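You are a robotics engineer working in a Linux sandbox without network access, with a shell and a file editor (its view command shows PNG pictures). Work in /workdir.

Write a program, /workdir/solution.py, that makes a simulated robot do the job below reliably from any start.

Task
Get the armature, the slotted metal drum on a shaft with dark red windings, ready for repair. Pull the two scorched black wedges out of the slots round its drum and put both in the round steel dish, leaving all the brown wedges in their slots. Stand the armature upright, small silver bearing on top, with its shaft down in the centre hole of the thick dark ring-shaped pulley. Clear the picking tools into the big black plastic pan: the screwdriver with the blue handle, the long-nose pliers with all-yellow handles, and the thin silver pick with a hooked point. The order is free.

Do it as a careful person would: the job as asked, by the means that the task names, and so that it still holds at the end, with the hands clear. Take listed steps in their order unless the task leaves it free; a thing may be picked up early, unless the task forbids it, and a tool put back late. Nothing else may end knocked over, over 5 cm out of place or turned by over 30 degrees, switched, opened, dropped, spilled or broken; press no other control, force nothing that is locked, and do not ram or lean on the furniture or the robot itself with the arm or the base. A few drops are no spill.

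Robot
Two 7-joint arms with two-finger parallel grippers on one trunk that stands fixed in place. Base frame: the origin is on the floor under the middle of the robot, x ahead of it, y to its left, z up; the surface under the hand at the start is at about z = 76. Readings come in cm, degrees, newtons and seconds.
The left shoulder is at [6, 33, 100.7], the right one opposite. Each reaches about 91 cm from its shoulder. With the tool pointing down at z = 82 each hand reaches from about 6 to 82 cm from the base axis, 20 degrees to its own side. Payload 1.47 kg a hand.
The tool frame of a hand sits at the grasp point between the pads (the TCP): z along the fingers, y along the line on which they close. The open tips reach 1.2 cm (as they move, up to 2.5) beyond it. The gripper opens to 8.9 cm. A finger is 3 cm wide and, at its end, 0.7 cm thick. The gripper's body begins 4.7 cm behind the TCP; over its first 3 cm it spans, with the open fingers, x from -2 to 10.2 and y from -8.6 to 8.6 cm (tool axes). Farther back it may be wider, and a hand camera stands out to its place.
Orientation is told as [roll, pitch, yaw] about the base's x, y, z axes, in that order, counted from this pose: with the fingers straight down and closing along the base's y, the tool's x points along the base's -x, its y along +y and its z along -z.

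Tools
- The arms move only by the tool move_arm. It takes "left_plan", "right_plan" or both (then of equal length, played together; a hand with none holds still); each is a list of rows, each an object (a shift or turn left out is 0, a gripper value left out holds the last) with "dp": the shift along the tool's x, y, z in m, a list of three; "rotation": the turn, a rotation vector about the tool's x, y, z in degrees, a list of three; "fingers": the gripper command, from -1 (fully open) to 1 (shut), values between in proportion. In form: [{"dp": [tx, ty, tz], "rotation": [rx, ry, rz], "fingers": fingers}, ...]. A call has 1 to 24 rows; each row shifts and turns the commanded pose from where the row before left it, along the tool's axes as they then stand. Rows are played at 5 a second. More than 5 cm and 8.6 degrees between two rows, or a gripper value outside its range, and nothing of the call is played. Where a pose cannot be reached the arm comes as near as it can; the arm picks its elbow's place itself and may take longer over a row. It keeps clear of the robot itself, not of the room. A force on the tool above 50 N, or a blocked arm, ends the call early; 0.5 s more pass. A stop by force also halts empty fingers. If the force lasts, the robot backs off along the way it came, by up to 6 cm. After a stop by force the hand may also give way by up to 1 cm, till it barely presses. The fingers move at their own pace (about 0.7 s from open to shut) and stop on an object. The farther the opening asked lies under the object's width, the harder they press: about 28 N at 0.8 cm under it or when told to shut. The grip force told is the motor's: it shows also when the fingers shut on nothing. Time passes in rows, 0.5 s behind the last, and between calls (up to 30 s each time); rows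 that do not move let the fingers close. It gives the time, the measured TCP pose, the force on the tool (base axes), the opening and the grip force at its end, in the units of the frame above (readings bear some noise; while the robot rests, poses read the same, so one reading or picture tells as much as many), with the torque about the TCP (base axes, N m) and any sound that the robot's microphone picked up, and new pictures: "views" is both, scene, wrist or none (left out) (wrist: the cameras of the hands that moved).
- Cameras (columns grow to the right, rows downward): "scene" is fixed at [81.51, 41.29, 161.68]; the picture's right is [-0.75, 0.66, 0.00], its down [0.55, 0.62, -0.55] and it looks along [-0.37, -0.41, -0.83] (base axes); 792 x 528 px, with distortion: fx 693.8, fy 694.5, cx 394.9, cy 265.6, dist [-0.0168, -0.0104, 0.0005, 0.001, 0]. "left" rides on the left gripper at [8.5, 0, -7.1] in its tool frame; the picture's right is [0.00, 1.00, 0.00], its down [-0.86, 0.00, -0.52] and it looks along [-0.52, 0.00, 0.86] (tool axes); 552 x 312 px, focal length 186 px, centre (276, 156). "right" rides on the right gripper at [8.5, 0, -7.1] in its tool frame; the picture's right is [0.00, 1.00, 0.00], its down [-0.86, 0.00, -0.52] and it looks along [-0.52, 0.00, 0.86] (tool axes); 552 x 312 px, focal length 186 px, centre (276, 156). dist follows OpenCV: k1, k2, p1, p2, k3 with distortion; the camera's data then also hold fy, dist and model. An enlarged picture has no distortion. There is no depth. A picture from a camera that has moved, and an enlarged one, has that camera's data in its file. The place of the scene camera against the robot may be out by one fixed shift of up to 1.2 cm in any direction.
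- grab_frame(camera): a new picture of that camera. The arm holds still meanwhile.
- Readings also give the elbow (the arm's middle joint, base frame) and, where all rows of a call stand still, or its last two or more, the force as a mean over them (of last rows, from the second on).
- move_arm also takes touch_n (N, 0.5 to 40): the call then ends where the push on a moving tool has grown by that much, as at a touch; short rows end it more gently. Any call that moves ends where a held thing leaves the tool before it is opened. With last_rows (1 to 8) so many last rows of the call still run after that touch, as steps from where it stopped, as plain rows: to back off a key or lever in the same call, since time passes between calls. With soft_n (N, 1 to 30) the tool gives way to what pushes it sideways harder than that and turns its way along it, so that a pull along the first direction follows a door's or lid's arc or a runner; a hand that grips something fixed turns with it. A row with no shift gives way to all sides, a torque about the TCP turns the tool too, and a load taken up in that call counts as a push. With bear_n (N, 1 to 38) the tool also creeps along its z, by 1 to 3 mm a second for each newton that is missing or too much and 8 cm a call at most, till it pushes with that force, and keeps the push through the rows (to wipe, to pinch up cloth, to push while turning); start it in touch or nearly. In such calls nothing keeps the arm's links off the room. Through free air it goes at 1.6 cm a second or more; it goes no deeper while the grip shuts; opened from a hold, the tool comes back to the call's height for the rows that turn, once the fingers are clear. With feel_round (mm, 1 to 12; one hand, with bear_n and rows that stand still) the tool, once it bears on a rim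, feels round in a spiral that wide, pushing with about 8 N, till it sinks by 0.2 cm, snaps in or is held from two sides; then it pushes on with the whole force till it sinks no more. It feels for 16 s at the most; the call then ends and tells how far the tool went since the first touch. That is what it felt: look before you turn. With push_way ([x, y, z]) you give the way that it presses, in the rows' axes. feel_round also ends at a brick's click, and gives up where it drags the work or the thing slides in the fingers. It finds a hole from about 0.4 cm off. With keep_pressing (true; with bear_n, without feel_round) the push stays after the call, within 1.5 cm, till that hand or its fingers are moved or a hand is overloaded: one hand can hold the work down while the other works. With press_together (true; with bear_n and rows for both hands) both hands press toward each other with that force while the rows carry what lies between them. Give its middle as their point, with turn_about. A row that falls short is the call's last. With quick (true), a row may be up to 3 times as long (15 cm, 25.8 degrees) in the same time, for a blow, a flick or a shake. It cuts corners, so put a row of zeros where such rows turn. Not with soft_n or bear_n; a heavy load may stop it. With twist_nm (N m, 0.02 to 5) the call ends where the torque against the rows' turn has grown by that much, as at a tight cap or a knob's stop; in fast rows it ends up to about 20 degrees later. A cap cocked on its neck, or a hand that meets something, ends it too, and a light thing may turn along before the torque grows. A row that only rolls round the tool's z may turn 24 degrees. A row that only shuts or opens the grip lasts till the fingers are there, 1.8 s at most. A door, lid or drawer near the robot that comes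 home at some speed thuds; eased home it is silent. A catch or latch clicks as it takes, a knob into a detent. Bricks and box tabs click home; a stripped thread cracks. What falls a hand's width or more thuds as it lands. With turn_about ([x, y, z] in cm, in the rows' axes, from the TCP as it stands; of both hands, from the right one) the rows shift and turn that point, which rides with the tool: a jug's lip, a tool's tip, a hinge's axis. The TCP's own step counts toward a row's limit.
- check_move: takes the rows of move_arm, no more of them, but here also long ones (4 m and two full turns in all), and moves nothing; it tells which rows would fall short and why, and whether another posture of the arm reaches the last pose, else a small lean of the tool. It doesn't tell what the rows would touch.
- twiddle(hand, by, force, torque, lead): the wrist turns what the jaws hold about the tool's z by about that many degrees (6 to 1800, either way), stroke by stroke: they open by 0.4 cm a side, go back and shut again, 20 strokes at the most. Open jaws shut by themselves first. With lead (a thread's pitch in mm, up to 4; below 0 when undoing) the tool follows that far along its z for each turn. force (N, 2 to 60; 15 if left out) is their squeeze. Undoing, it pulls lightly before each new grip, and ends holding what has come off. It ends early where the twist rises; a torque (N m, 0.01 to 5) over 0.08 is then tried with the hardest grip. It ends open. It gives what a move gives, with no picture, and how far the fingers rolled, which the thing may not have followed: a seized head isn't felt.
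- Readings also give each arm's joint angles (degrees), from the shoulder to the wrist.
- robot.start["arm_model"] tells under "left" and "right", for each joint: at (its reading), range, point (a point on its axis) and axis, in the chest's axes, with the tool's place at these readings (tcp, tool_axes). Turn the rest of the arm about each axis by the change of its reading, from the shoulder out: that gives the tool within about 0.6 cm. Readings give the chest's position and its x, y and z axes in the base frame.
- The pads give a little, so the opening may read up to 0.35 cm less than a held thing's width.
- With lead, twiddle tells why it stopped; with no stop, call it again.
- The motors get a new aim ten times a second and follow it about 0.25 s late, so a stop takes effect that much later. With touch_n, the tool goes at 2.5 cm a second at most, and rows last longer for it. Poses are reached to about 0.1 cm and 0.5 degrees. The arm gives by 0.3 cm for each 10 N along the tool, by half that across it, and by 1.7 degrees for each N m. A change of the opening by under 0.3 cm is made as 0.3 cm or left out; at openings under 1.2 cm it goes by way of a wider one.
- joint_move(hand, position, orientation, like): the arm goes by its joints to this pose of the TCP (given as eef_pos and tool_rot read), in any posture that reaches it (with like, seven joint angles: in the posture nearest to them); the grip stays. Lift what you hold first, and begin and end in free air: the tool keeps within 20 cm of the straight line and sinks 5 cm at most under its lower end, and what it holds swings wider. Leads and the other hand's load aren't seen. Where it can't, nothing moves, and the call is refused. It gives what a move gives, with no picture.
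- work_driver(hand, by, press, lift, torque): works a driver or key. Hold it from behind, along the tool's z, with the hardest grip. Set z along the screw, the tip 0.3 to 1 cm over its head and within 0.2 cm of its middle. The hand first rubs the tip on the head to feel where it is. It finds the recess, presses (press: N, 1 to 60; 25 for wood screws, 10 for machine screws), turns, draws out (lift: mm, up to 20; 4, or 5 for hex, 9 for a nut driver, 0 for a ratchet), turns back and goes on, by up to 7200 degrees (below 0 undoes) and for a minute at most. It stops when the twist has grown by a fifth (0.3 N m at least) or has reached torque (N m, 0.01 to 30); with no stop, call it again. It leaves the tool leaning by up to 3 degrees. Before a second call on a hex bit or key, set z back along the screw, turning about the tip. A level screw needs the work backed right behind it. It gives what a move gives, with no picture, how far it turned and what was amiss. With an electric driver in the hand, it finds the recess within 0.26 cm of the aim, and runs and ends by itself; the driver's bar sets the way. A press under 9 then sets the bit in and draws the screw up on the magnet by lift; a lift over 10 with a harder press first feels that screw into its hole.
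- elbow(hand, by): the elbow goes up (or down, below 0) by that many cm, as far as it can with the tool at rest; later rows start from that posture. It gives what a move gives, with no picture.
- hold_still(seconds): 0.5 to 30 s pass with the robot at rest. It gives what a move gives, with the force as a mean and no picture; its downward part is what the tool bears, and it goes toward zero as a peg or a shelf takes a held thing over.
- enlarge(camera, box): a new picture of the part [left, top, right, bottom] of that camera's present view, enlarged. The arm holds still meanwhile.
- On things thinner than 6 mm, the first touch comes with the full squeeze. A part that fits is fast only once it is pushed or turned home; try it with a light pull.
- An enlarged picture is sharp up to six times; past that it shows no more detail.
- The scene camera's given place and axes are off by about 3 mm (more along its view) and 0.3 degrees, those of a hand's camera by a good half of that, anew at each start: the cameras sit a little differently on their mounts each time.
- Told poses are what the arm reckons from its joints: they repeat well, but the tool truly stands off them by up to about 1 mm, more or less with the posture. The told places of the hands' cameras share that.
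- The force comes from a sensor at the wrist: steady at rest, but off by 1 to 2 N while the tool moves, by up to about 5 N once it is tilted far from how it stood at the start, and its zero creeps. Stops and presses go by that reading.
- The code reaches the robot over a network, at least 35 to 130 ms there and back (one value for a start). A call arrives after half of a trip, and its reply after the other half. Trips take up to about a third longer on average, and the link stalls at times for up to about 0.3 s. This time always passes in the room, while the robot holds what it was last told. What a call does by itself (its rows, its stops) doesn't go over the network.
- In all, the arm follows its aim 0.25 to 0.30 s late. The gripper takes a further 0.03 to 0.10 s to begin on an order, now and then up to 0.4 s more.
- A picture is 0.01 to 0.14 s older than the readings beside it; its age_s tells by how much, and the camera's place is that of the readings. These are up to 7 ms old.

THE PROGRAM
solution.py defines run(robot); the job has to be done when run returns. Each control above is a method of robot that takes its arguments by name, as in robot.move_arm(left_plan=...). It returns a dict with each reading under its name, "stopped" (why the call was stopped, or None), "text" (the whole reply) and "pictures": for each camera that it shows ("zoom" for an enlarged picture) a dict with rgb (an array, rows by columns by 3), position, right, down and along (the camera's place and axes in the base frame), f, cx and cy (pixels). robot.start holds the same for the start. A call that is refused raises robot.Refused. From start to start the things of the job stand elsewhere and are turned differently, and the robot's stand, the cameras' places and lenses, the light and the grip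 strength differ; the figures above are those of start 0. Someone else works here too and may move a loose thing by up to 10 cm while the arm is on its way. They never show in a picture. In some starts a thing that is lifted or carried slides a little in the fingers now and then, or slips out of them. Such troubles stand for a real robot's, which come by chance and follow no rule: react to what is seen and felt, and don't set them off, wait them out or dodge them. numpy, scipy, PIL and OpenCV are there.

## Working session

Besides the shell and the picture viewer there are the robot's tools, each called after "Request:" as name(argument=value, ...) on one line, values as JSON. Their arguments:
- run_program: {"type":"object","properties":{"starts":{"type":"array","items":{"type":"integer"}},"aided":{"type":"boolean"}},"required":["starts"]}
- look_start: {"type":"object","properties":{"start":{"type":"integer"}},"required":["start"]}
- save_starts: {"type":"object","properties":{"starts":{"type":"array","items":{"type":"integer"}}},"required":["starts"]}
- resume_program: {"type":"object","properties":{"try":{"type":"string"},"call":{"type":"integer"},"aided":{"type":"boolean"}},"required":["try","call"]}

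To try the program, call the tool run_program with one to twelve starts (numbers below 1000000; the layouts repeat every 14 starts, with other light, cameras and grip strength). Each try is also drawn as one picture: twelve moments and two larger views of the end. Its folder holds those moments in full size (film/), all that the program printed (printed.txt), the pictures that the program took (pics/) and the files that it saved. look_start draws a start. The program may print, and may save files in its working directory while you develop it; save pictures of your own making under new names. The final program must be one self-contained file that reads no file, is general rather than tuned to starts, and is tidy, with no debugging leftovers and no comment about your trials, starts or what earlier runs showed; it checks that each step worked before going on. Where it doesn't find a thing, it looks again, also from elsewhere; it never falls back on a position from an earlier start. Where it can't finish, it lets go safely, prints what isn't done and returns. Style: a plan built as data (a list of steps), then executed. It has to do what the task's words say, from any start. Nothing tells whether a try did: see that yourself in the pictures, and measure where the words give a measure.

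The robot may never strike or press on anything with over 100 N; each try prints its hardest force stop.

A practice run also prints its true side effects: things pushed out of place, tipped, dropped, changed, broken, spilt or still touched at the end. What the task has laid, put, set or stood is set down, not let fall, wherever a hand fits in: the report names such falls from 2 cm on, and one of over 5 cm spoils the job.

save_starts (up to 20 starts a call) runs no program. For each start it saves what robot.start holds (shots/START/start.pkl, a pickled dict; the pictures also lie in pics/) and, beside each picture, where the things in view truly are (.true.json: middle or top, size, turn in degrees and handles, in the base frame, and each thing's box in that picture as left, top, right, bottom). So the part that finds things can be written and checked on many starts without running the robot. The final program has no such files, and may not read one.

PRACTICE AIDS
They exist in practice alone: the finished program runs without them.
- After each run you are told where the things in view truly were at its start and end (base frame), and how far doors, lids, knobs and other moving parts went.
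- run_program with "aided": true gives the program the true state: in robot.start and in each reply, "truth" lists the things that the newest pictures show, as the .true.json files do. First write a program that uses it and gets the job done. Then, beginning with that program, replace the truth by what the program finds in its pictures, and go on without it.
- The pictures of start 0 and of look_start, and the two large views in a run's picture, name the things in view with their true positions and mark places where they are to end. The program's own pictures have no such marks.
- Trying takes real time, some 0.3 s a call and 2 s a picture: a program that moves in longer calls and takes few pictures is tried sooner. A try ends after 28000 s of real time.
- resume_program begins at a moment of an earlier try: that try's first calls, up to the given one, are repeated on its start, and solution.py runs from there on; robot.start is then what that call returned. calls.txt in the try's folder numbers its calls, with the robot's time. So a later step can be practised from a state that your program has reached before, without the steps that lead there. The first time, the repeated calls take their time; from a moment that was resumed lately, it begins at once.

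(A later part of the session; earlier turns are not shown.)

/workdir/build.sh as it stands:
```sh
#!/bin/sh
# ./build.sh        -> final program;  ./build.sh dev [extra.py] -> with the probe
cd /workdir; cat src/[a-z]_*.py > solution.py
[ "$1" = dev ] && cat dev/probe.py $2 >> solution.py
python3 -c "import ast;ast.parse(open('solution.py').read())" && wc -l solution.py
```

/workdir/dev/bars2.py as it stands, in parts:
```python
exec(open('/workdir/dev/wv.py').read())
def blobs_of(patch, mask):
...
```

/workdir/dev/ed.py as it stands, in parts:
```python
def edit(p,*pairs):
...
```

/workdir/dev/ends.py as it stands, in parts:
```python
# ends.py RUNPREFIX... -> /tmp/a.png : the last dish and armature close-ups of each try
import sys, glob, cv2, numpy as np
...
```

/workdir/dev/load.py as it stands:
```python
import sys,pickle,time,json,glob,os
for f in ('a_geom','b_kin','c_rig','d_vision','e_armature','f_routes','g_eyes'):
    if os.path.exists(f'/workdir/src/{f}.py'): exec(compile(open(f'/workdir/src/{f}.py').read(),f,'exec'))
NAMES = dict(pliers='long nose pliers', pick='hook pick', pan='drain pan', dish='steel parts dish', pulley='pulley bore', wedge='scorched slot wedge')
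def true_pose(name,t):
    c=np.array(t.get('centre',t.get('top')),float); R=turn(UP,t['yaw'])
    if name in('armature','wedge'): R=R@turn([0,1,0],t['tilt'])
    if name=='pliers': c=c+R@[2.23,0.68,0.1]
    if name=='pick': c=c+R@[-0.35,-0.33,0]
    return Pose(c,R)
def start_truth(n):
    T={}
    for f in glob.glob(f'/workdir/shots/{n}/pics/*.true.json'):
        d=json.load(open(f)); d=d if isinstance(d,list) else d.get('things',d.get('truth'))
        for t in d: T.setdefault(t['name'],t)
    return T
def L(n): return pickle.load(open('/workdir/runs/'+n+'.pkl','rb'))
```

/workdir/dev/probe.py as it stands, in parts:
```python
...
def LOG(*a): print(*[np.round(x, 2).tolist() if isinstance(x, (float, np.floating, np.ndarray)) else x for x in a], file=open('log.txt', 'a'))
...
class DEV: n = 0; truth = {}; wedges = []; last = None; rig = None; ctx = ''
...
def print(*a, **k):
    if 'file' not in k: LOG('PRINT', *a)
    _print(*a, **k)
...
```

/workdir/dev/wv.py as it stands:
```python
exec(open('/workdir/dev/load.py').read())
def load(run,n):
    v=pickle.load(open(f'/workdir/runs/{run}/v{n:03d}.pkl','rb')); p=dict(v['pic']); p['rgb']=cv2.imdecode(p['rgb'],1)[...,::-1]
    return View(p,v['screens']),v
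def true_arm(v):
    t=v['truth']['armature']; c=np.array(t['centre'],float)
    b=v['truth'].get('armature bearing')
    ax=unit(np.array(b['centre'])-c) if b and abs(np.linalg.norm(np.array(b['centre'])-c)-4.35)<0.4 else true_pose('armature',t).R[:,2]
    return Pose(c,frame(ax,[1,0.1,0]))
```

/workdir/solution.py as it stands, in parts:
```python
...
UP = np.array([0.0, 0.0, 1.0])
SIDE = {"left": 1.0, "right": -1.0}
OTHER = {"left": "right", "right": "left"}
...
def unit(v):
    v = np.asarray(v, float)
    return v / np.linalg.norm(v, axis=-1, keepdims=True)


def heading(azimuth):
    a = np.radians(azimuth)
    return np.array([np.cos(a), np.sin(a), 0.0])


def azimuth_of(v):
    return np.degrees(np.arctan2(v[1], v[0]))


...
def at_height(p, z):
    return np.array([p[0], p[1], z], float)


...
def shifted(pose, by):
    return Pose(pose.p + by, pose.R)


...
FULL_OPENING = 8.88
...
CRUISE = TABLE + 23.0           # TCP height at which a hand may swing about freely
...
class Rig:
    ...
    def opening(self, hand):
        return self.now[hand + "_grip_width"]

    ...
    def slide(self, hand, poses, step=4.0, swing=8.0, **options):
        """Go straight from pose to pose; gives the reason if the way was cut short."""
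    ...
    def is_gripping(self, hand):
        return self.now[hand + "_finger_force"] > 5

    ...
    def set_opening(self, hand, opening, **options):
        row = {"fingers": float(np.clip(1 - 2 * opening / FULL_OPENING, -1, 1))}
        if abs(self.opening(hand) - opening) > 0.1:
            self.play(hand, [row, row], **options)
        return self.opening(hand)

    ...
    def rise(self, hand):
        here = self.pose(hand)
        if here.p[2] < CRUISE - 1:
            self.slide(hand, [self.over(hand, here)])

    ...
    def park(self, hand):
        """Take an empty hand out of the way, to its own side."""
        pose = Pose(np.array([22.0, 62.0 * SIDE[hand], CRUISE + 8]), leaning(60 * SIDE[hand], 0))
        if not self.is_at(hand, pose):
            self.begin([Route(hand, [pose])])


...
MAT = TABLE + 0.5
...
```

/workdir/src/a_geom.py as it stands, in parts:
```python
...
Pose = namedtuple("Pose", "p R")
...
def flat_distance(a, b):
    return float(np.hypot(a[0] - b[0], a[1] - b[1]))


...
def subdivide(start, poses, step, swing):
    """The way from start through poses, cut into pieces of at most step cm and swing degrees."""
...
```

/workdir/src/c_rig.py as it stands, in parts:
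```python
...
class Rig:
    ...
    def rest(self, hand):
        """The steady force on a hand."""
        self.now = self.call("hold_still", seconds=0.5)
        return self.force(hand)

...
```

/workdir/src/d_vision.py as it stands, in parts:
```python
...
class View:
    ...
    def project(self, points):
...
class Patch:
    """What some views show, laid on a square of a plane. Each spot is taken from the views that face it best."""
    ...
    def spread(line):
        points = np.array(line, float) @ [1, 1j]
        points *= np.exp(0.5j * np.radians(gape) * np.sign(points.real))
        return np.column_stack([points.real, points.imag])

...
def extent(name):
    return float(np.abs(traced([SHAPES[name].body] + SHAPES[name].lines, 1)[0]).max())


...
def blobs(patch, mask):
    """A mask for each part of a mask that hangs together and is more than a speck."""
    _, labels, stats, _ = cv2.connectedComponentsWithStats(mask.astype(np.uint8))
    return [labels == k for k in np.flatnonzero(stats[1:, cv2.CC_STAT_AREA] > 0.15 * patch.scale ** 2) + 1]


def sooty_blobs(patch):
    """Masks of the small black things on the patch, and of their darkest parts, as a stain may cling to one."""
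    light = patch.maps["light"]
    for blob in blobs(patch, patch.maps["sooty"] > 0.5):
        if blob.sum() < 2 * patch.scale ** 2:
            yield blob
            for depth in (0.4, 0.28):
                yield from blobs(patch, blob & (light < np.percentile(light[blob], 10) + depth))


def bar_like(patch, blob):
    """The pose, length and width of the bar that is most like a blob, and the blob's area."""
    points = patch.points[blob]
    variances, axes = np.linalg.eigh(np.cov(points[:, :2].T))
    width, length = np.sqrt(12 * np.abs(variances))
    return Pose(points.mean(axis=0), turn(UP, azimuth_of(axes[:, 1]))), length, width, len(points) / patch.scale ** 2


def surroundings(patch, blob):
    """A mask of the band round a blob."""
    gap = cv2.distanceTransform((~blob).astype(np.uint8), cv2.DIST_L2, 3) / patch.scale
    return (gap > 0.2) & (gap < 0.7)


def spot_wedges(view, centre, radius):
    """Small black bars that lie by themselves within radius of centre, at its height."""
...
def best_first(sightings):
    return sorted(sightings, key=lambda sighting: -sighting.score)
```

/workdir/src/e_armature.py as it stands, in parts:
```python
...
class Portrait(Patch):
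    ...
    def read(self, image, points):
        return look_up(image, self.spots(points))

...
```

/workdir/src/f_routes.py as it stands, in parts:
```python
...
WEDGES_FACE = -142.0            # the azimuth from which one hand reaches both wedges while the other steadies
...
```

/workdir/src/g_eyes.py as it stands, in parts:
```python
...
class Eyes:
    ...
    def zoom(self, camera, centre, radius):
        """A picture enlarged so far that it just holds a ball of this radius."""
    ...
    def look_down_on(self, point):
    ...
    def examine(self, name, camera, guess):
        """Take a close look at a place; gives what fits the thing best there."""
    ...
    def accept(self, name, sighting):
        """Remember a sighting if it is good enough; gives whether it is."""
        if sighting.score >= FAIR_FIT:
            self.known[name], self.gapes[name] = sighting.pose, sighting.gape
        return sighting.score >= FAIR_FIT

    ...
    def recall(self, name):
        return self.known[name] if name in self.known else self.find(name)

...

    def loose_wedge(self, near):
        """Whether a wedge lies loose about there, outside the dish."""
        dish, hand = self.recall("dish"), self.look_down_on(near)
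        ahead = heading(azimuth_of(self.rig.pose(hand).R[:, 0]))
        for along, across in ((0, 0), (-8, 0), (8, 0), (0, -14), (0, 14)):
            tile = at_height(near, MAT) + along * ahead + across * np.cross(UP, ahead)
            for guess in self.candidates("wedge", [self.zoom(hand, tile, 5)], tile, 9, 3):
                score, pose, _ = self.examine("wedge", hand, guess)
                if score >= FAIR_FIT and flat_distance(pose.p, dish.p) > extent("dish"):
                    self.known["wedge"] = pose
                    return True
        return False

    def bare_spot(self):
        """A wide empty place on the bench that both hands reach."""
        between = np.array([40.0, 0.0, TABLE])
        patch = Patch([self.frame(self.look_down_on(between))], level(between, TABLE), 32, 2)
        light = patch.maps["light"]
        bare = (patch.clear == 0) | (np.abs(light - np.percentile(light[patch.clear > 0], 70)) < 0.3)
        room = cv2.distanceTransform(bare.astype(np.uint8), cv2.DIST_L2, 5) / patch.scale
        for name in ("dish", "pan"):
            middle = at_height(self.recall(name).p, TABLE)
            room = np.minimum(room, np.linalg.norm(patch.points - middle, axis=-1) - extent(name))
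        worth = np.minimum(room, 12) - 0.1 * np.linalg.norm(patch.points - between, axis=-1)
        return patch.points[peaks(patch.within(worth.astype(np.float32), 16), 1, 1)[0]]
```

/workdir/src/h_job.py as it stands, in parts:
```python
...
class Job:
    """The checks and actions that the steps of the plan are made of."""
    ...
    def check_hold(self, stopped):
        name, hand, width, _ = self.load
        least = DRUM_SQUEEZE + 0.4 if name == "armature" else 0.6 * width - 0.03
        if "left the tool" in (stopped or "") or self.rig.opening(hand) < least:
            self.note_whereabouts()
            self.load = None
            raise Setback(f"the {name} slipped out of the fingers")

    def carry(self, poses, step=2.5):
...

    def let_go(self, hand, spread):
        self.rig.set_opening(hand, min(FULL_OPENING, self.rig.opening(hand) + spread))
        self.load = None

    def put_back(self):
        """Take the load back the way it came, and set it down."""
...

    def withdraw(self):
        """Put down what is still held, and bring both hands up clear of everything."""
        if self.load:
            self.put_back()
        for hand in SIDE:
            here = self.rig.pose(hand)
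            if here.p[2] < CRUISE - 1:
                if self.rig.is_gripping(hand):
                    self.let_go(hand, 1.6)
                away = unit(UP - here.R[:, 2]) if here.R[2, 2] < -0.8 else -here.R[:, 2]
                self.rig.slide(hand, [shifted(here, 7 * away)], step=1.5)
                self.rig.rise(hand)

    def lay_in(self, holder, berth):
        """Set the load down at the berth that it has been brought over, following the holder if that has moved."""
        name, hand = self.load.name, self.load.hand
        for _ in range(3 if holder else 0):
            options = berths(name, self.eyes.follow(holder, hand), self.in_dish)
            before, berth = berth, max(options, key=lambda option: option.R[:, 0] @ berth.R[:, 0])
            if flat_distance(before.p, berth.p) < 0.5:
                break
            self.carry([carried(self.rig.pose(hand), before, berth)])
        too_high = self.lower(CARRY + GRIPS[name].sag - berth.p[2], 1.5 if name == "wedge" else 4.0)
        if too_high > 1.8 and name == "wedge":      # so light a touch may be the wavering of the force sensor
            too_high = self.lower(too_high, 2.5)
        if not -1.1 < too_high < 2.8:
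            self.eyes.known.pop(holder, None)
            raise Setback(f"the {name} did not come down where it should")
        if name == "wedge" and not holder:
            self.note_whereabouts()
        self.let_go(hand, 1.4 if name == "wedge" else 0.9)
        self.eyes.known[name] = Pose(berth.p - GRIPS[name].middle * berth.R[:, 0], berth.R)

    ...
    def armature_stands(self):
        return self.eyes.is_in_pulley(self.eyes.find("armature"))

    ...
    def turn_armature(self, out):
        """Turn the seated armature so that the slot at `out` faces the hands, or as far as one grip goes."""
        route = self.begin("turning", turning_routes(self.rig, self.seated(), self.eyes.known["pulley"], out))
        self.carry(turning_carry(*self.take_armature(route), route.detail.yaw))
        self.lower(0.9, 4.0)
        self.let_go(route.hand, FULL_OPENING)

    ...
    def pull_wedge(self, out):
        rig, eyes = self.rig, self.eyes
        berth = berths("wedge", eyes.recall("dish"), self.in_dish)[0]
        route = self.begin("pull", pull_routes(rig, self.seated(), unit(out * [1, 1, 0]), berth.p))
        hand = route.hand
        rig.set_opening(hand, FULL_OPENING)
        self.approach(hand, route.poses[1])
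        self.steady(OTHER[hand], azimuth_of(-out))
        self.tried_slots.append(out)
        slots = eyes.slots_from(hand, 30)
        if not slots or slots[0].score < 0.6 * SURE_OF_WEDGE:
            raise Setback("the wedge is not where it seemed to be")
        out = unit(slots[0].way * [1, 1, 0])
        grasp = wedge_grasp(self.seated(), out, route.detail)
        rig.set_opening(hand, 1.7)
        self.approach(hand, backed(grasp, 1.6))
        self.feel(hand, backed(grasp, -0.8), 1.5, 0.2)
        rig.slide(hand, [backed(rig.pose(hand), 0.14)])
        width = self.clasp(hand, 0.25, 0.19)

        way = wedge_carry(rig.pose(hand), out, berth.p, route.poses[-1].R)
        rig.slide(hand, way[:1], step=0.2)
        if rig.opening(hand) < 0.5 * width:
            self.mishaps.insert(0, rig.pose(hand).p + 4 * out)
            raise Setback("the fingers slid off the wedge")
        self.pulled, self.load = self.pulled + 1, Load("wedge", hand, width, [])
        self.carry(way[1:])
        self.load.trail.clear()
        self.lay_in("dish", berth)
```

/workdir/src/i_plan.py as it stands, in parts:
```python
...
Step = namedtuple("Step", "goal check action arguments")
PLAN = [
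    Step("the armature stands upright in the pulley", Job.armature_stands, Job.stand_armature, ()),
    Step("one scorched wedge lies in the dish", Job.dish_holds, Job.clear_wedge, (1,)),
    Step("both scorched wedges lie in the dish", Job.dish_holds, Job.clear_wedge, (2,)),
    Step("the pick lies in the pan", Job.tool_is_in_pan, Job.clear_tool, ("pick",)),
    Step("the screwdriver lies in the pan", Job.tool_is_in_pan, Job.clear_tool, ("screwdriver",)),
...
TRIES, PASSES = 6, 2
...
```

View /workdir/runs/054_start133/film.png

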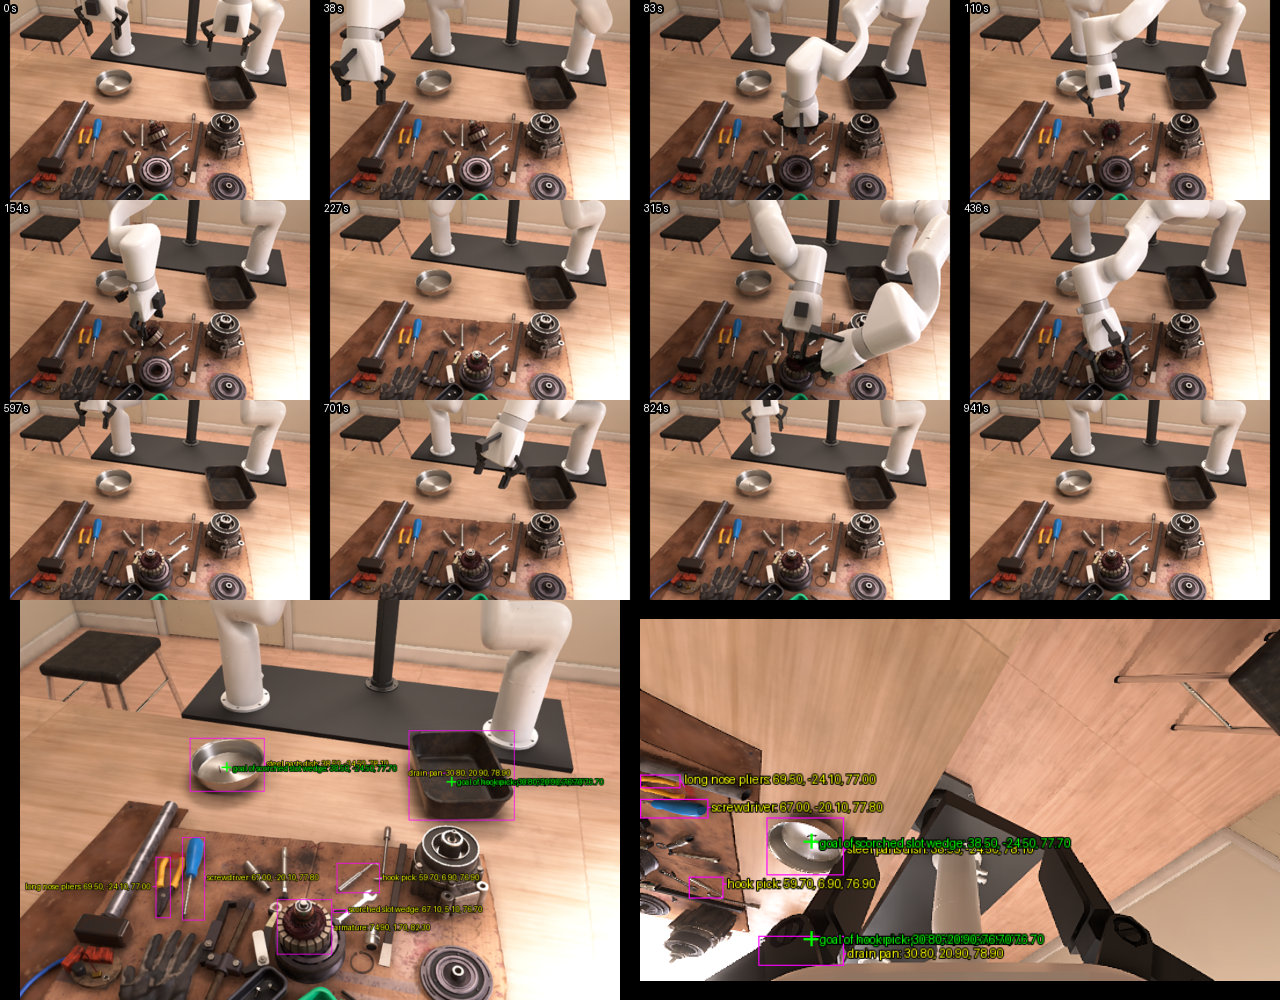

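```bash
cd /workdir; grep -vE "^  v[0-9]+ (dish|pulley|armature|wedges count)|^TRI|FOUND|signs|rest" runs/054_start135/log.txt | cut -c1-170 | sed -n 14,75p; cat > /tmp/t.py <<'EOF'
exec(open('/workdir/dev/wv.py').read())
tiles=[]
for n in (56,57,58,61,62,70):
    v,d=load('054_start133',n); im=np.ascontiguousarray(v.rgb[...,::-1].astype(np.uint8))
    for p,c in (([67.1,5.1,76.7],(0,255,0)),([61.3,18.8,76.5],(0,0,255))):
        x,y=v.project(np.array(p)); cv2.circle(im,(int(x),int(y)),36,c,1)
    cv2.putText(im,str(n),(4,16),0,0.55,(0,255,255),2); tiles.append(im)
cv2.imwrite('/tmp/a.png',np.vstack([np.hstack(tiles[:3]),np.hstack(tiles[3:])]))
EOF
python3 /tmp/t.py
```

```text
PRINT Setback on the way to 'the armature stands upright in the pulley': the armature slipped out of the fingers.
   ~ armature [63.0, 7.9, 87.5] 96.0 -> [62.8, 7.6, 82.0] 97.0 0
   ~ deep socket [64.2, -4.5, 77.3] -129.0 -> [64.5, -3.8, 77.4] -129.0 15
ROUTE armature left (220, 45, True, 0, -41) t 190
  feel left 0.17 z 87.71
  clasp left 7.59 N 28.1
   ~ armature [62.8, 7.6, 82.0] 97.0 -> [63.2, 7.4, 84.9] 55.0 1
  lower armature high by -0.21
   ~ armature [63.2, 7.4, 84.9] 55.0 -> [75.1, 8.2, 82.3] 56.0 0
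SURVEY 0
ROUTE pull right (45, 0) t 270
  clasp left 2.27 N 27.7
  feel right 0.8 z 85.19
  clasp right 0.16 N 23.9
  STOP stopped in row 13 (right hand): the held thing left the tool; the commanded pose is now th
PRINT Setback on the way to 'one scorched wedge lies in the dish': the wedge slipped out of the fingers.
  v59 wedges true [[54.3, -8.4, 76.6], [75.4, 4.9, 83.7]]
  v60 wedges true [[54.3, -8.4, 76.6], [75.4, 4.9, 83.7]]
  v61 wedges (0.91, [54.5, -8.3]) true [[54.3, -8.4, 76.6], [75.4, 4.9, 83.7]]
  v62 wedges (0.91, [54.5, -8.3]) true [[54.3, -8.4, 76.6], [75.4, 4.9, 83.7]]
ROUTE wedge left (0, 0, 10, 9) t 344
  v63 wedges (0.85, [54.4, -8.2]) true [[54.3, -8.4, 76.6], [75.4, 4.9, 83.7]]
  feel left 0.94 z 79.26
PRINT Setback on the way to 'one scorched wedge lies in the dish': the fingers closed to 0.00 cm, not on something 0.3 cm wide.
  v69 wedges true [[53.8, -8.7, 76.5], [75.4, 4.9, 83.7]]
  v70 wedges true [[53.8, -8.7, 76.5], [75.4, 4.9, 83.7]]
  v71 wedges (0.87, [54.0, -8.6]) true [[53.8, -8.7, 76.5], [75.4, 4.9, 83.7]]
  v72 wedges (0.87, [54.0, -8.6]) true [[53.8, -8.7, 76.5], [75.4, 4.9, 83.7]]
ROUTE wedge left (0, 180, 10, -1) t 393
  v73 wedges (0.84, [53.8, -8.6]) true [[53.8, -8.7, 76.5], [75.4, 4.9, 83.7]]
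  feel left 0.95 z 79.27
  clasp left 0.41 N 25.2
  STOP stopped in row 3 (left hand): the held thing left the tool; the commanded pose is now the 
PRINT Setback on the way to 'one scorched wedge lies in the dish': the wedge slipped out of the fingers.
  v79 wedges (0.94, [54.0, -9.0]) true [[53.7, -9.1, 76.4], [75.4, 4.9, 83.7]]
  v80 wedges (0.92, [54.0, -9.0]) true [[53.7, -9.1, 76.4], [75.4, 4.9, 83.7]]
ROUTE wedge right (0, 0, 10, 37) t 438
  feel right 0.17 z 85.1
  v81 wedges (0.83, [53.9, -9.0]) true [[53.7, -9.1, 76.4], [75.4, 4.9, 83.7]]
  feel right 0.96 z 79.28
PRINT Setback on the way to 'one scorched wedge lies in the dish': the fingers closed to 0.00 cm, not on something 0.3 cm wide.
  v87 wedges (0.9, [53.9, -9.0]) true [[53.6, -9.1, 76.4], [75.4, 4.9, 83.7]]
  v88 wedges (0.91, [53.8, -9.0]) true [[53.6, -9.1, 76.4], [75.4, 4.9, 83.7]]
ROUTE wedge right (0, 180, 10, 40) t 477
  v89 wedges (0.79, [53.6, -8.9]) true [[53.6, -9.1, 76.4], [75.4, 4.9, 83.7]]
  feel right 0.95 z 79.27
  clasp right 0.41 N 25.8
  lower wedge high by 0.55
ROUTE pull right (54, -9) t 534
  clasp left 2.24 N 27.9
  feel right 0.96 z 85.06
  clasp right 0.16 N 23.5
  lower wedge high by 0.95
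PRINT The job is done.
```

View /tmp/a.png

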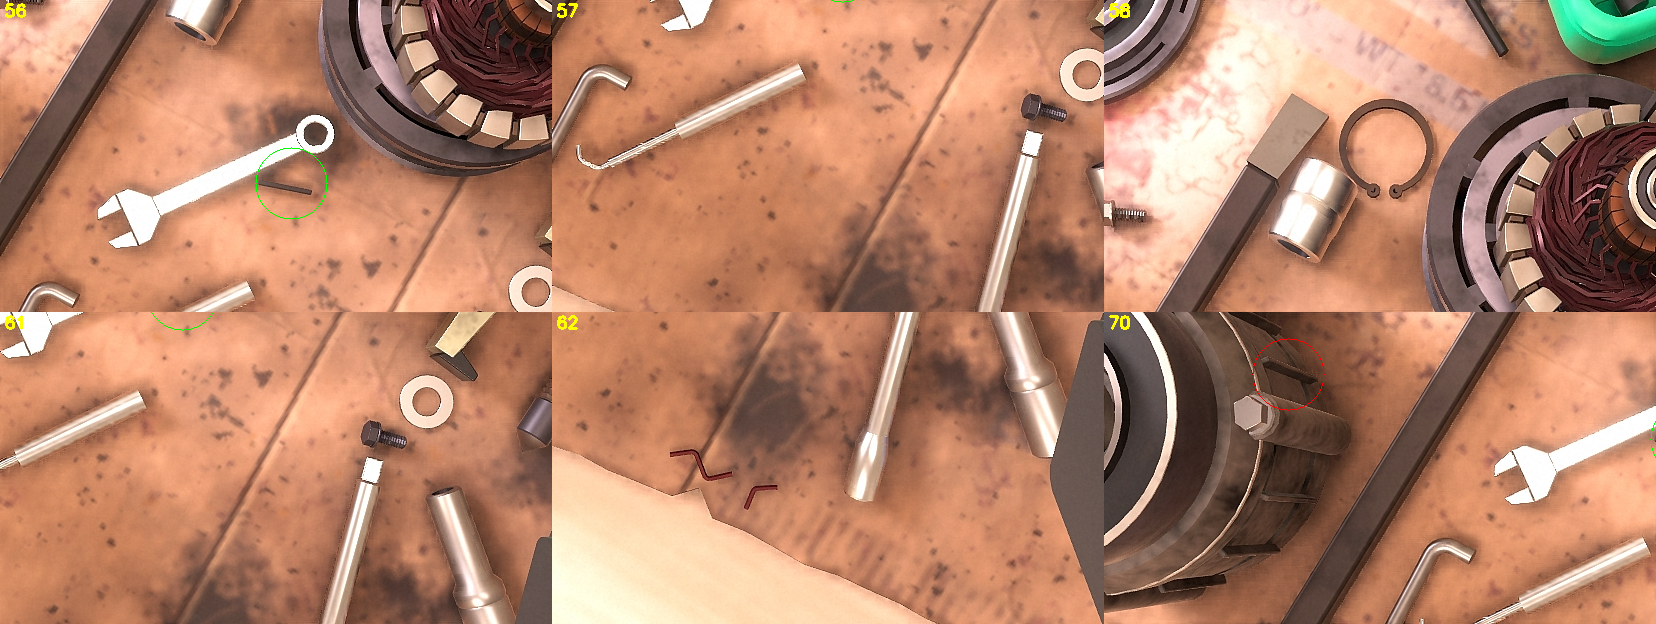

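```bash
cd /workdir; cat /tmp/ev.py; cat > /tmp/t.py <<'EOF'
exec(open('/workdir/dev/wv.py').read())
v,d=load('054_start133',56); c=np.array([67.1,5.1,76.5])
patch=Patch([v],Pose(c,np.eye(3)),4,24); light=patch.maps['light']
for blob in sooty_blobs(patch):
    pose,L,W,A=bar_like(patch,blob)
    if flat_distance(pose.p,c)<1.5:
        ar=surroundings(patch,blob)
        print(np.round(pose.p-c,2),L,W,A,'clutter',patch.maps['slender'][ar].mean(),'grey',patch.maps['grey'][ar].mean(),np.percentile(light[ar],30)-np.median(light[blob]))
ims=[patch.maps['sooty'],patch.maps['slender'],(light-3)/2.6,patch.maps['grey']]
cv2.imwrite('/tmp/a.png',cv2.resize(np.clip(np.hstack(ims)*255,0,255).astype(np.uint8),None,fx=1.6,fy=1.6))
x,y=v.project(c+[0,0,.2]).astype(int); print(v.rgb[y-4:y+5,x].astype(int).tolist())
EOF
python3 /tmp/t.py; python3 /tmp/ev.py 0 | tail -8
```

```text
exec(open('/workdir/dev/wv.py').read())
pos=neg=tot=0
rows=sum([pickle.load(open('/tmp/barsb%d.pkl'%k,'rb')) for k in (0,1)],[]); vis={r['f']:r['vis'] for r in rows}
for f,c,loose,foc in pickle.load(open('/workdir/runs/looseset.pkl','rb'))[int(sys.argv[1])::2]:
    view,v=load(f.split('/')[-2],int(f[-7:-4]))
    found=[s for s in spot_wedges(view,c,8) if s.score>=.55]
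    expect=lambda w: view.eye+(np.array(w)-view.eye)*(76.5-view.eye[2])/(w[2]-view.eye[2])
    for w in vis[f]:
        if w[2]<77 and foc>400: tot+=1; pos+=any(flat_distance(expect(w),s.pose.p)<1 for s in found)
    for s in found:
        if all(flat_distance(expect(w),s.pose.p)>1 for w in loose): neg+=1; print('neg',f,s.score,s.pose.p.round(1),int(foc))
print(pos,tot,neg)
[-0.24  0.35  0.  ] 1.9745414832678476 0.46340564138558293 0.6006944444444444 clutter 0.31382328 grey 0.22108537 0.45884085
[-0.24  0.35  0.  ] 1.9745414832678476 0.46340564138558293 0.6006944444444444 clutter 0.31382328 grey 0.22108537 0.45884085
[-0.23  0.32  0.  ] 1.952589248245485 0.458929723452554 0.578125 clutter 0.30856863 grey 0.21379898 0.4614973
[[195, 131, 99], [184, 124, 93], [176, 119, 90], [173, 115, 89], [177, 120, 95], [164, 111, 87], [167, 122, 103], [84, 52, 40], [94, 73, 65]]
119 126 0
```

View /tmp/a.png

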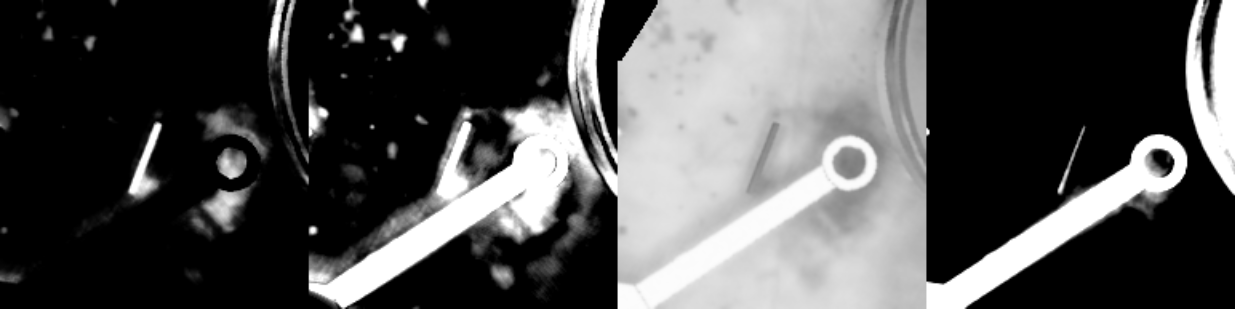

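```bash
cd /workdir; cat > /tmp/e.py <<'EOF'
exec(open('/workdir/dev/ed.py').read())
edit('d_vision.py',('for depth in (0.4, 0.28):','for depth in (0.4, 0.28, 0.17):'))
edit('g_eyes.py',
(('    def loose_wedge','    def bare_spot'),'''    def wedge_lies_at(self, guess, eye):
        """Whether what looked like a wedge from eye does so from elsewhere, at the same place on the bench."""
        for by in (120, -120):
            with suppress(OutOfReach):
                hand = self.look_down_on(guess.p + 9 * heading(azimuth_of(eye - guess.p) + by))
                sighting = self.examine("wedge", hand, guess)
                if sighting.pose and flat_distance(sighting.pose.p, guess.p) < 0.6 and self.accept("wedge", sighting):
                    return True
        return False

    def loose_wedge(self, near):
        """Whether a wedge lies loose about there, outside the dish."""
        dish, hand, sightings = self.recall("dish"), self.look_down_on(near), []
        ahead = heading(azimuth_of(self.rig.pose(hand).R[:, 0]))
        for along, across in ((0, 0), (-8, 0), (8, 0), (0, -14), (0, 14)):
            tile = at_height(near, MAT) + along * ahead + across * np.cross(UP, ahead)
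            view = self.zoom(hand, tile, 5)
            sightings += [s for s in spot_wedges(view, tile, 9) if flat_distance(s.pose.p, dish.p) > extent("dish")]
        return any(self.wedge_lies_at(sighting.pose, view.eye) for sighting in best_first(sightings)[:3])

'''))
edit('h_job.py',
(('    def withdraw(self):','    def lay_in'),'''    def retreat(self, hand):
        """Bring a hand without a load up clear of everything."""
        here = self.rig.pose(hand)
        if here.p[2] < CRUISE - 1:
            if self.rig.is_gripping(hand):
                self.spread(hand, 1.6)
            away = unit(UP - here.R[:, 2]) if here.R[2, 2] < -0.8 else -here.R[:, 2]
            self.rig.slide(hand, [shifted(here, 7 * away)], step=1.5)
            self.rig.rise(hand)

    def withdraw(self):
        """Put down what is still held, and bring both hands up clear of everything."""
        if self.load:
            self.put_back()
        for hand in SIDE:
            self.retreat(hand)

'''),
('''    def let_go(self, hand, spread):
        self.rig.set_opening(hand, min(FULL_OPENING, self.rig.opening(hand) + spread))
        self.load = None
''','''    def spread(self, hand, by):
        self.rig.set_opening(hand, min(FULL_OPENING, self.rig.opening(hand) + by))

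    def let_go(self, hand, by):
        self.spread(hand, by)
        self.load = None
'''),
('''        self.carry(way[1:])
''','''        if SIDE[hand] * berth.p[1] < 0:     # the way to the dish leads through the other arm
            self.retreat(OTHER[hand])
            rig.park(OTHER[hand])
        self.carry(way[1:])
'''))
EOF
python3 /tmp/e.py; ./build.sh; awk 'length>120' solution.py; (python3 /tmp/ev.py 0 | tail -4) & (python3 /tmp/ev.py 1 | tail -4); wait; python3 - <<'EOF'
exec(open('/workdir/dev/wv.py').read())
v,d=load('054_start133',56); print([(round(s.score,2),s.pose.p.round(1)) for s in spot_wedges(v,np.array([67.1,5.1,76.5]),9)])
EOF
grep -n "wedge" src/g_eyes.py | head -8
```

```text
1918 solution.py
122 132 0
119 126 0
[]
113:        if name == "wedge":
114:            return [s.pose for view in views for s in spot_wedges(view, at_height(centre, MAT), radius)][:count]
129:        if name == "wedge":
130:            return (spot_wedges(view, centre, 2) + [NOTHING])[0]
224:        """The slots within an angle of a hand's camera: how clearly a wedge sticks out of each, and its direction."""
230:        directions, signs = wedge_signs(self.zoom(hand, armature.p + R @ [3.2, 0, 0.7], 2.6), armature)
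246:    def wedges(self, wanted, empty=()):
247:        """Directions to the scorched wedges that stick out of the armature; looks round it till enough are seen.
```

```bash
cd /workdir; cat > /tmp/t.py <<'EOF'
exec(open('/workdir/dev/wv.py').read())
v,d=load('054_start133',56); c=np.array([67.1,5.1,76.5])
patch=Patch([v],Pose(c,np.eye(3)),4,24); light=patch.maps['light']; so=patch.maps['sooty']
for blob in blobs(patch,so>0.5):
    pose,L,W,A=bar_like(patch,blob)
    if flat_distance(pose.p,c)<1.0:
        d0=np.percentile(light[blob],10); print(np.percentile(light[blob],[10,30,50,70,90])-d0)
        for name,m in [('d%.2f'%t,light<d0+t) for t in (0.28,0.17,0.12,0.08)]+[('s%.2f'%t,so>t) for t in (0.7,0.85,0.95)]:
            for b in blobs(patch,blob&m):
                p,L,W,A=bar_like(patch,b); ar=surroundings(patch,b); print(name,np.round([L,W,A,A/L/W,patch.maps['slender'][ar].mean(),np.percentile(light[ar],30)-np.median(light[b])],2))
EOF
python3 /tmp/t.py
```

```text
[0.         0.06009293 0.11924791 0.16735768 0.22993588]
d0.28 [1.95 0.46 0.58 0.65 0.31 0.46]
d0.17 [1.91 0.35 0.43 0.64 0.29 0.48]
d0.12 [1.74 0.17 0.29 0.96 0.26 0.49]
d0.08 [1.58 0.15 0.23 0.94 0.25 0.48]
s0.70 [1.96 0.37 0.48 0.67 0.3  0.47]
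s0.85 [1.95 0.3  0.39 0.65 0.29 0.48]
s0.95 [1.9  0.17 0.31 0.97 0.28 0.48]
```

```bash
cd /workdir; cat > /tmp/e.py <<'EOF'
exec(open('/workdir/dev/ed.py').read())
edit('d_vision.py',('for depth in (0.4, 0.28, 0.17):','for depth in (0.4, 0.28):'),
('''            yield blob
''','''            yield blob
            yield from blobs(patch, blob & (patch.maps["sooty"] > 0.95))
'''))
edit('h_job.py',('''            self.retreat(OTHER[hand])
''','''            self.carry([way.pop(1)])
            self.retreat(OTHER[hand])
'''))
EOF
python3 /tmp/e.py; ./build.sh; (python3 /tmp/ev.py 0 | tail -4) & (python3 /tmp/ev.py 1 | tail -4); wait; python3 - <<'EOF'
exec(open('/workdir/dev/wv.py').read())
v,d=load('054_start133',56); print([(round(s.score,2),s.pose.p.round(1)) for s in spot_wedges(v,np.array([67.1,5.1,76.5]),9)])
EOF
cat dev/drops3.py
```

```text
1920 solution.py
122 132 0
119 126 0
[(np.float64(0.67), array([66.8,  5.3, 76.5]))]

# ===== DEV: let things fall on purpose, to exercise the recovery
BUDGET = dict(armature=0, wedge=2, pick=0, screwdriver=0, pliers=0)
CHANCE = dict(wedge=1.0, pliers=1.0)
_carry = Job.carry
def carry(self, poses, step=2.5):
    if not hasattr(self, 'rng'): self.rng = np.random.default_rng(int(abs(self.rig.robot.start['pictures']['scene']['position'][0]) * 1000) + SEED)
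    name, hand = self.load.name, self.load.hand
    pieces = subdivide(self.rig.pose(hand), poses, step, 8.0)
    if BUDGET[name] > 0 and _sys._getframe(1).f_code.co_name == 'pull_wedge' and len(pieces) > 6 and self.rng.random() < CHANCE[name]:
        BUDGET[name] -= 1; k = self.rng.integers(3, len(pieces) - 2)
        if not self.rig.slide(hand, pieces[:k], step=step + .1, swing=8.1):
            LOG('DROP', name, k, 'of', len(pieces), 'at', self.rig.pose(hand).p)
            self.rig.set_opening(hand, min(FULL_OPENING, self.rig.opening(hand) + 1.3)); self.rig.rest(hand)
        self.check_hold('left the tool')
    _carry(self, poses, step)
Job.carry = carry
SEED = 3
PLAN[:] = PLAN[:3] + PLAN[6:]
```

```bash
cd /workdir; cat > dev/x_face.py <<'EOF'

# ===== DEV: wedges facing awkwardly, and one wedge let fall
BUDGET = dict(wedge=1)
_carry = Job.carry
def rng(self):
    if not hasattr(self, 'rng'): self.rng = np.random.default_rng(int(abs(self.rig.robot.start['pictures']['scene']['position'][0]) * 1000) + 5)
    return self.rng
def carry(self, poses, step=2.5):
    name, hand = self.load.name, self.load.hand
    pieces = subdivide(self.rig.pose(hand), poses, step, 8.0)
    if BUDGET.get(name, 0) > 0 and _sys._getframe(1).f_code.co_name == 'pull_wedge' and len(pieces) > 6 and rng(self).random() < 0.6:
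        BUDGET[name] -= 1; k = self.rng.integers(4, len(pieces) - 2)
        if not self.rig.slide(hand, pieces[:k], step=step + .1, swing=8.1):
            LOG('DROP', name, k, 'of', len(pieces), 'at', self.rig.pose(hand).p)
            self.rig.set_opening(hand, min(FULL_OPENING, self.rig.opening(hand) + 1.3)); self.rig.rest(hand)
        self.check_hold('left the tool')
    _carry(self, poses, step)
Job.carry = carry
def twisted(job): return hasattr(job, 'tw')
def twist(job):
    import os
    n = int(''.join(c for c in os.getcwd().split('start')[-1] if c.isdigit()) or rng(job).integers(100))
    job.tw = [[55], [60, 50], [70, 70], [-60], [45, 40], [-60, -55]][rng(job).integers(6) if n > 999 else n % 6]
    for x in job.tw:
        LOG('TWIST', x); job.turn_armature(heading(WEDGES_FACE + x)); job.withdraw(); job.armature_stands()
PLAN[:] = PLAN[:1] + [Step('twist', twisted, twist, ())] + PLAN[1:3] + PLAN[7:]; PASSES = 1
EOF
./build.sh dev dev/x_face.py
```

```text
2026 solution.py
```

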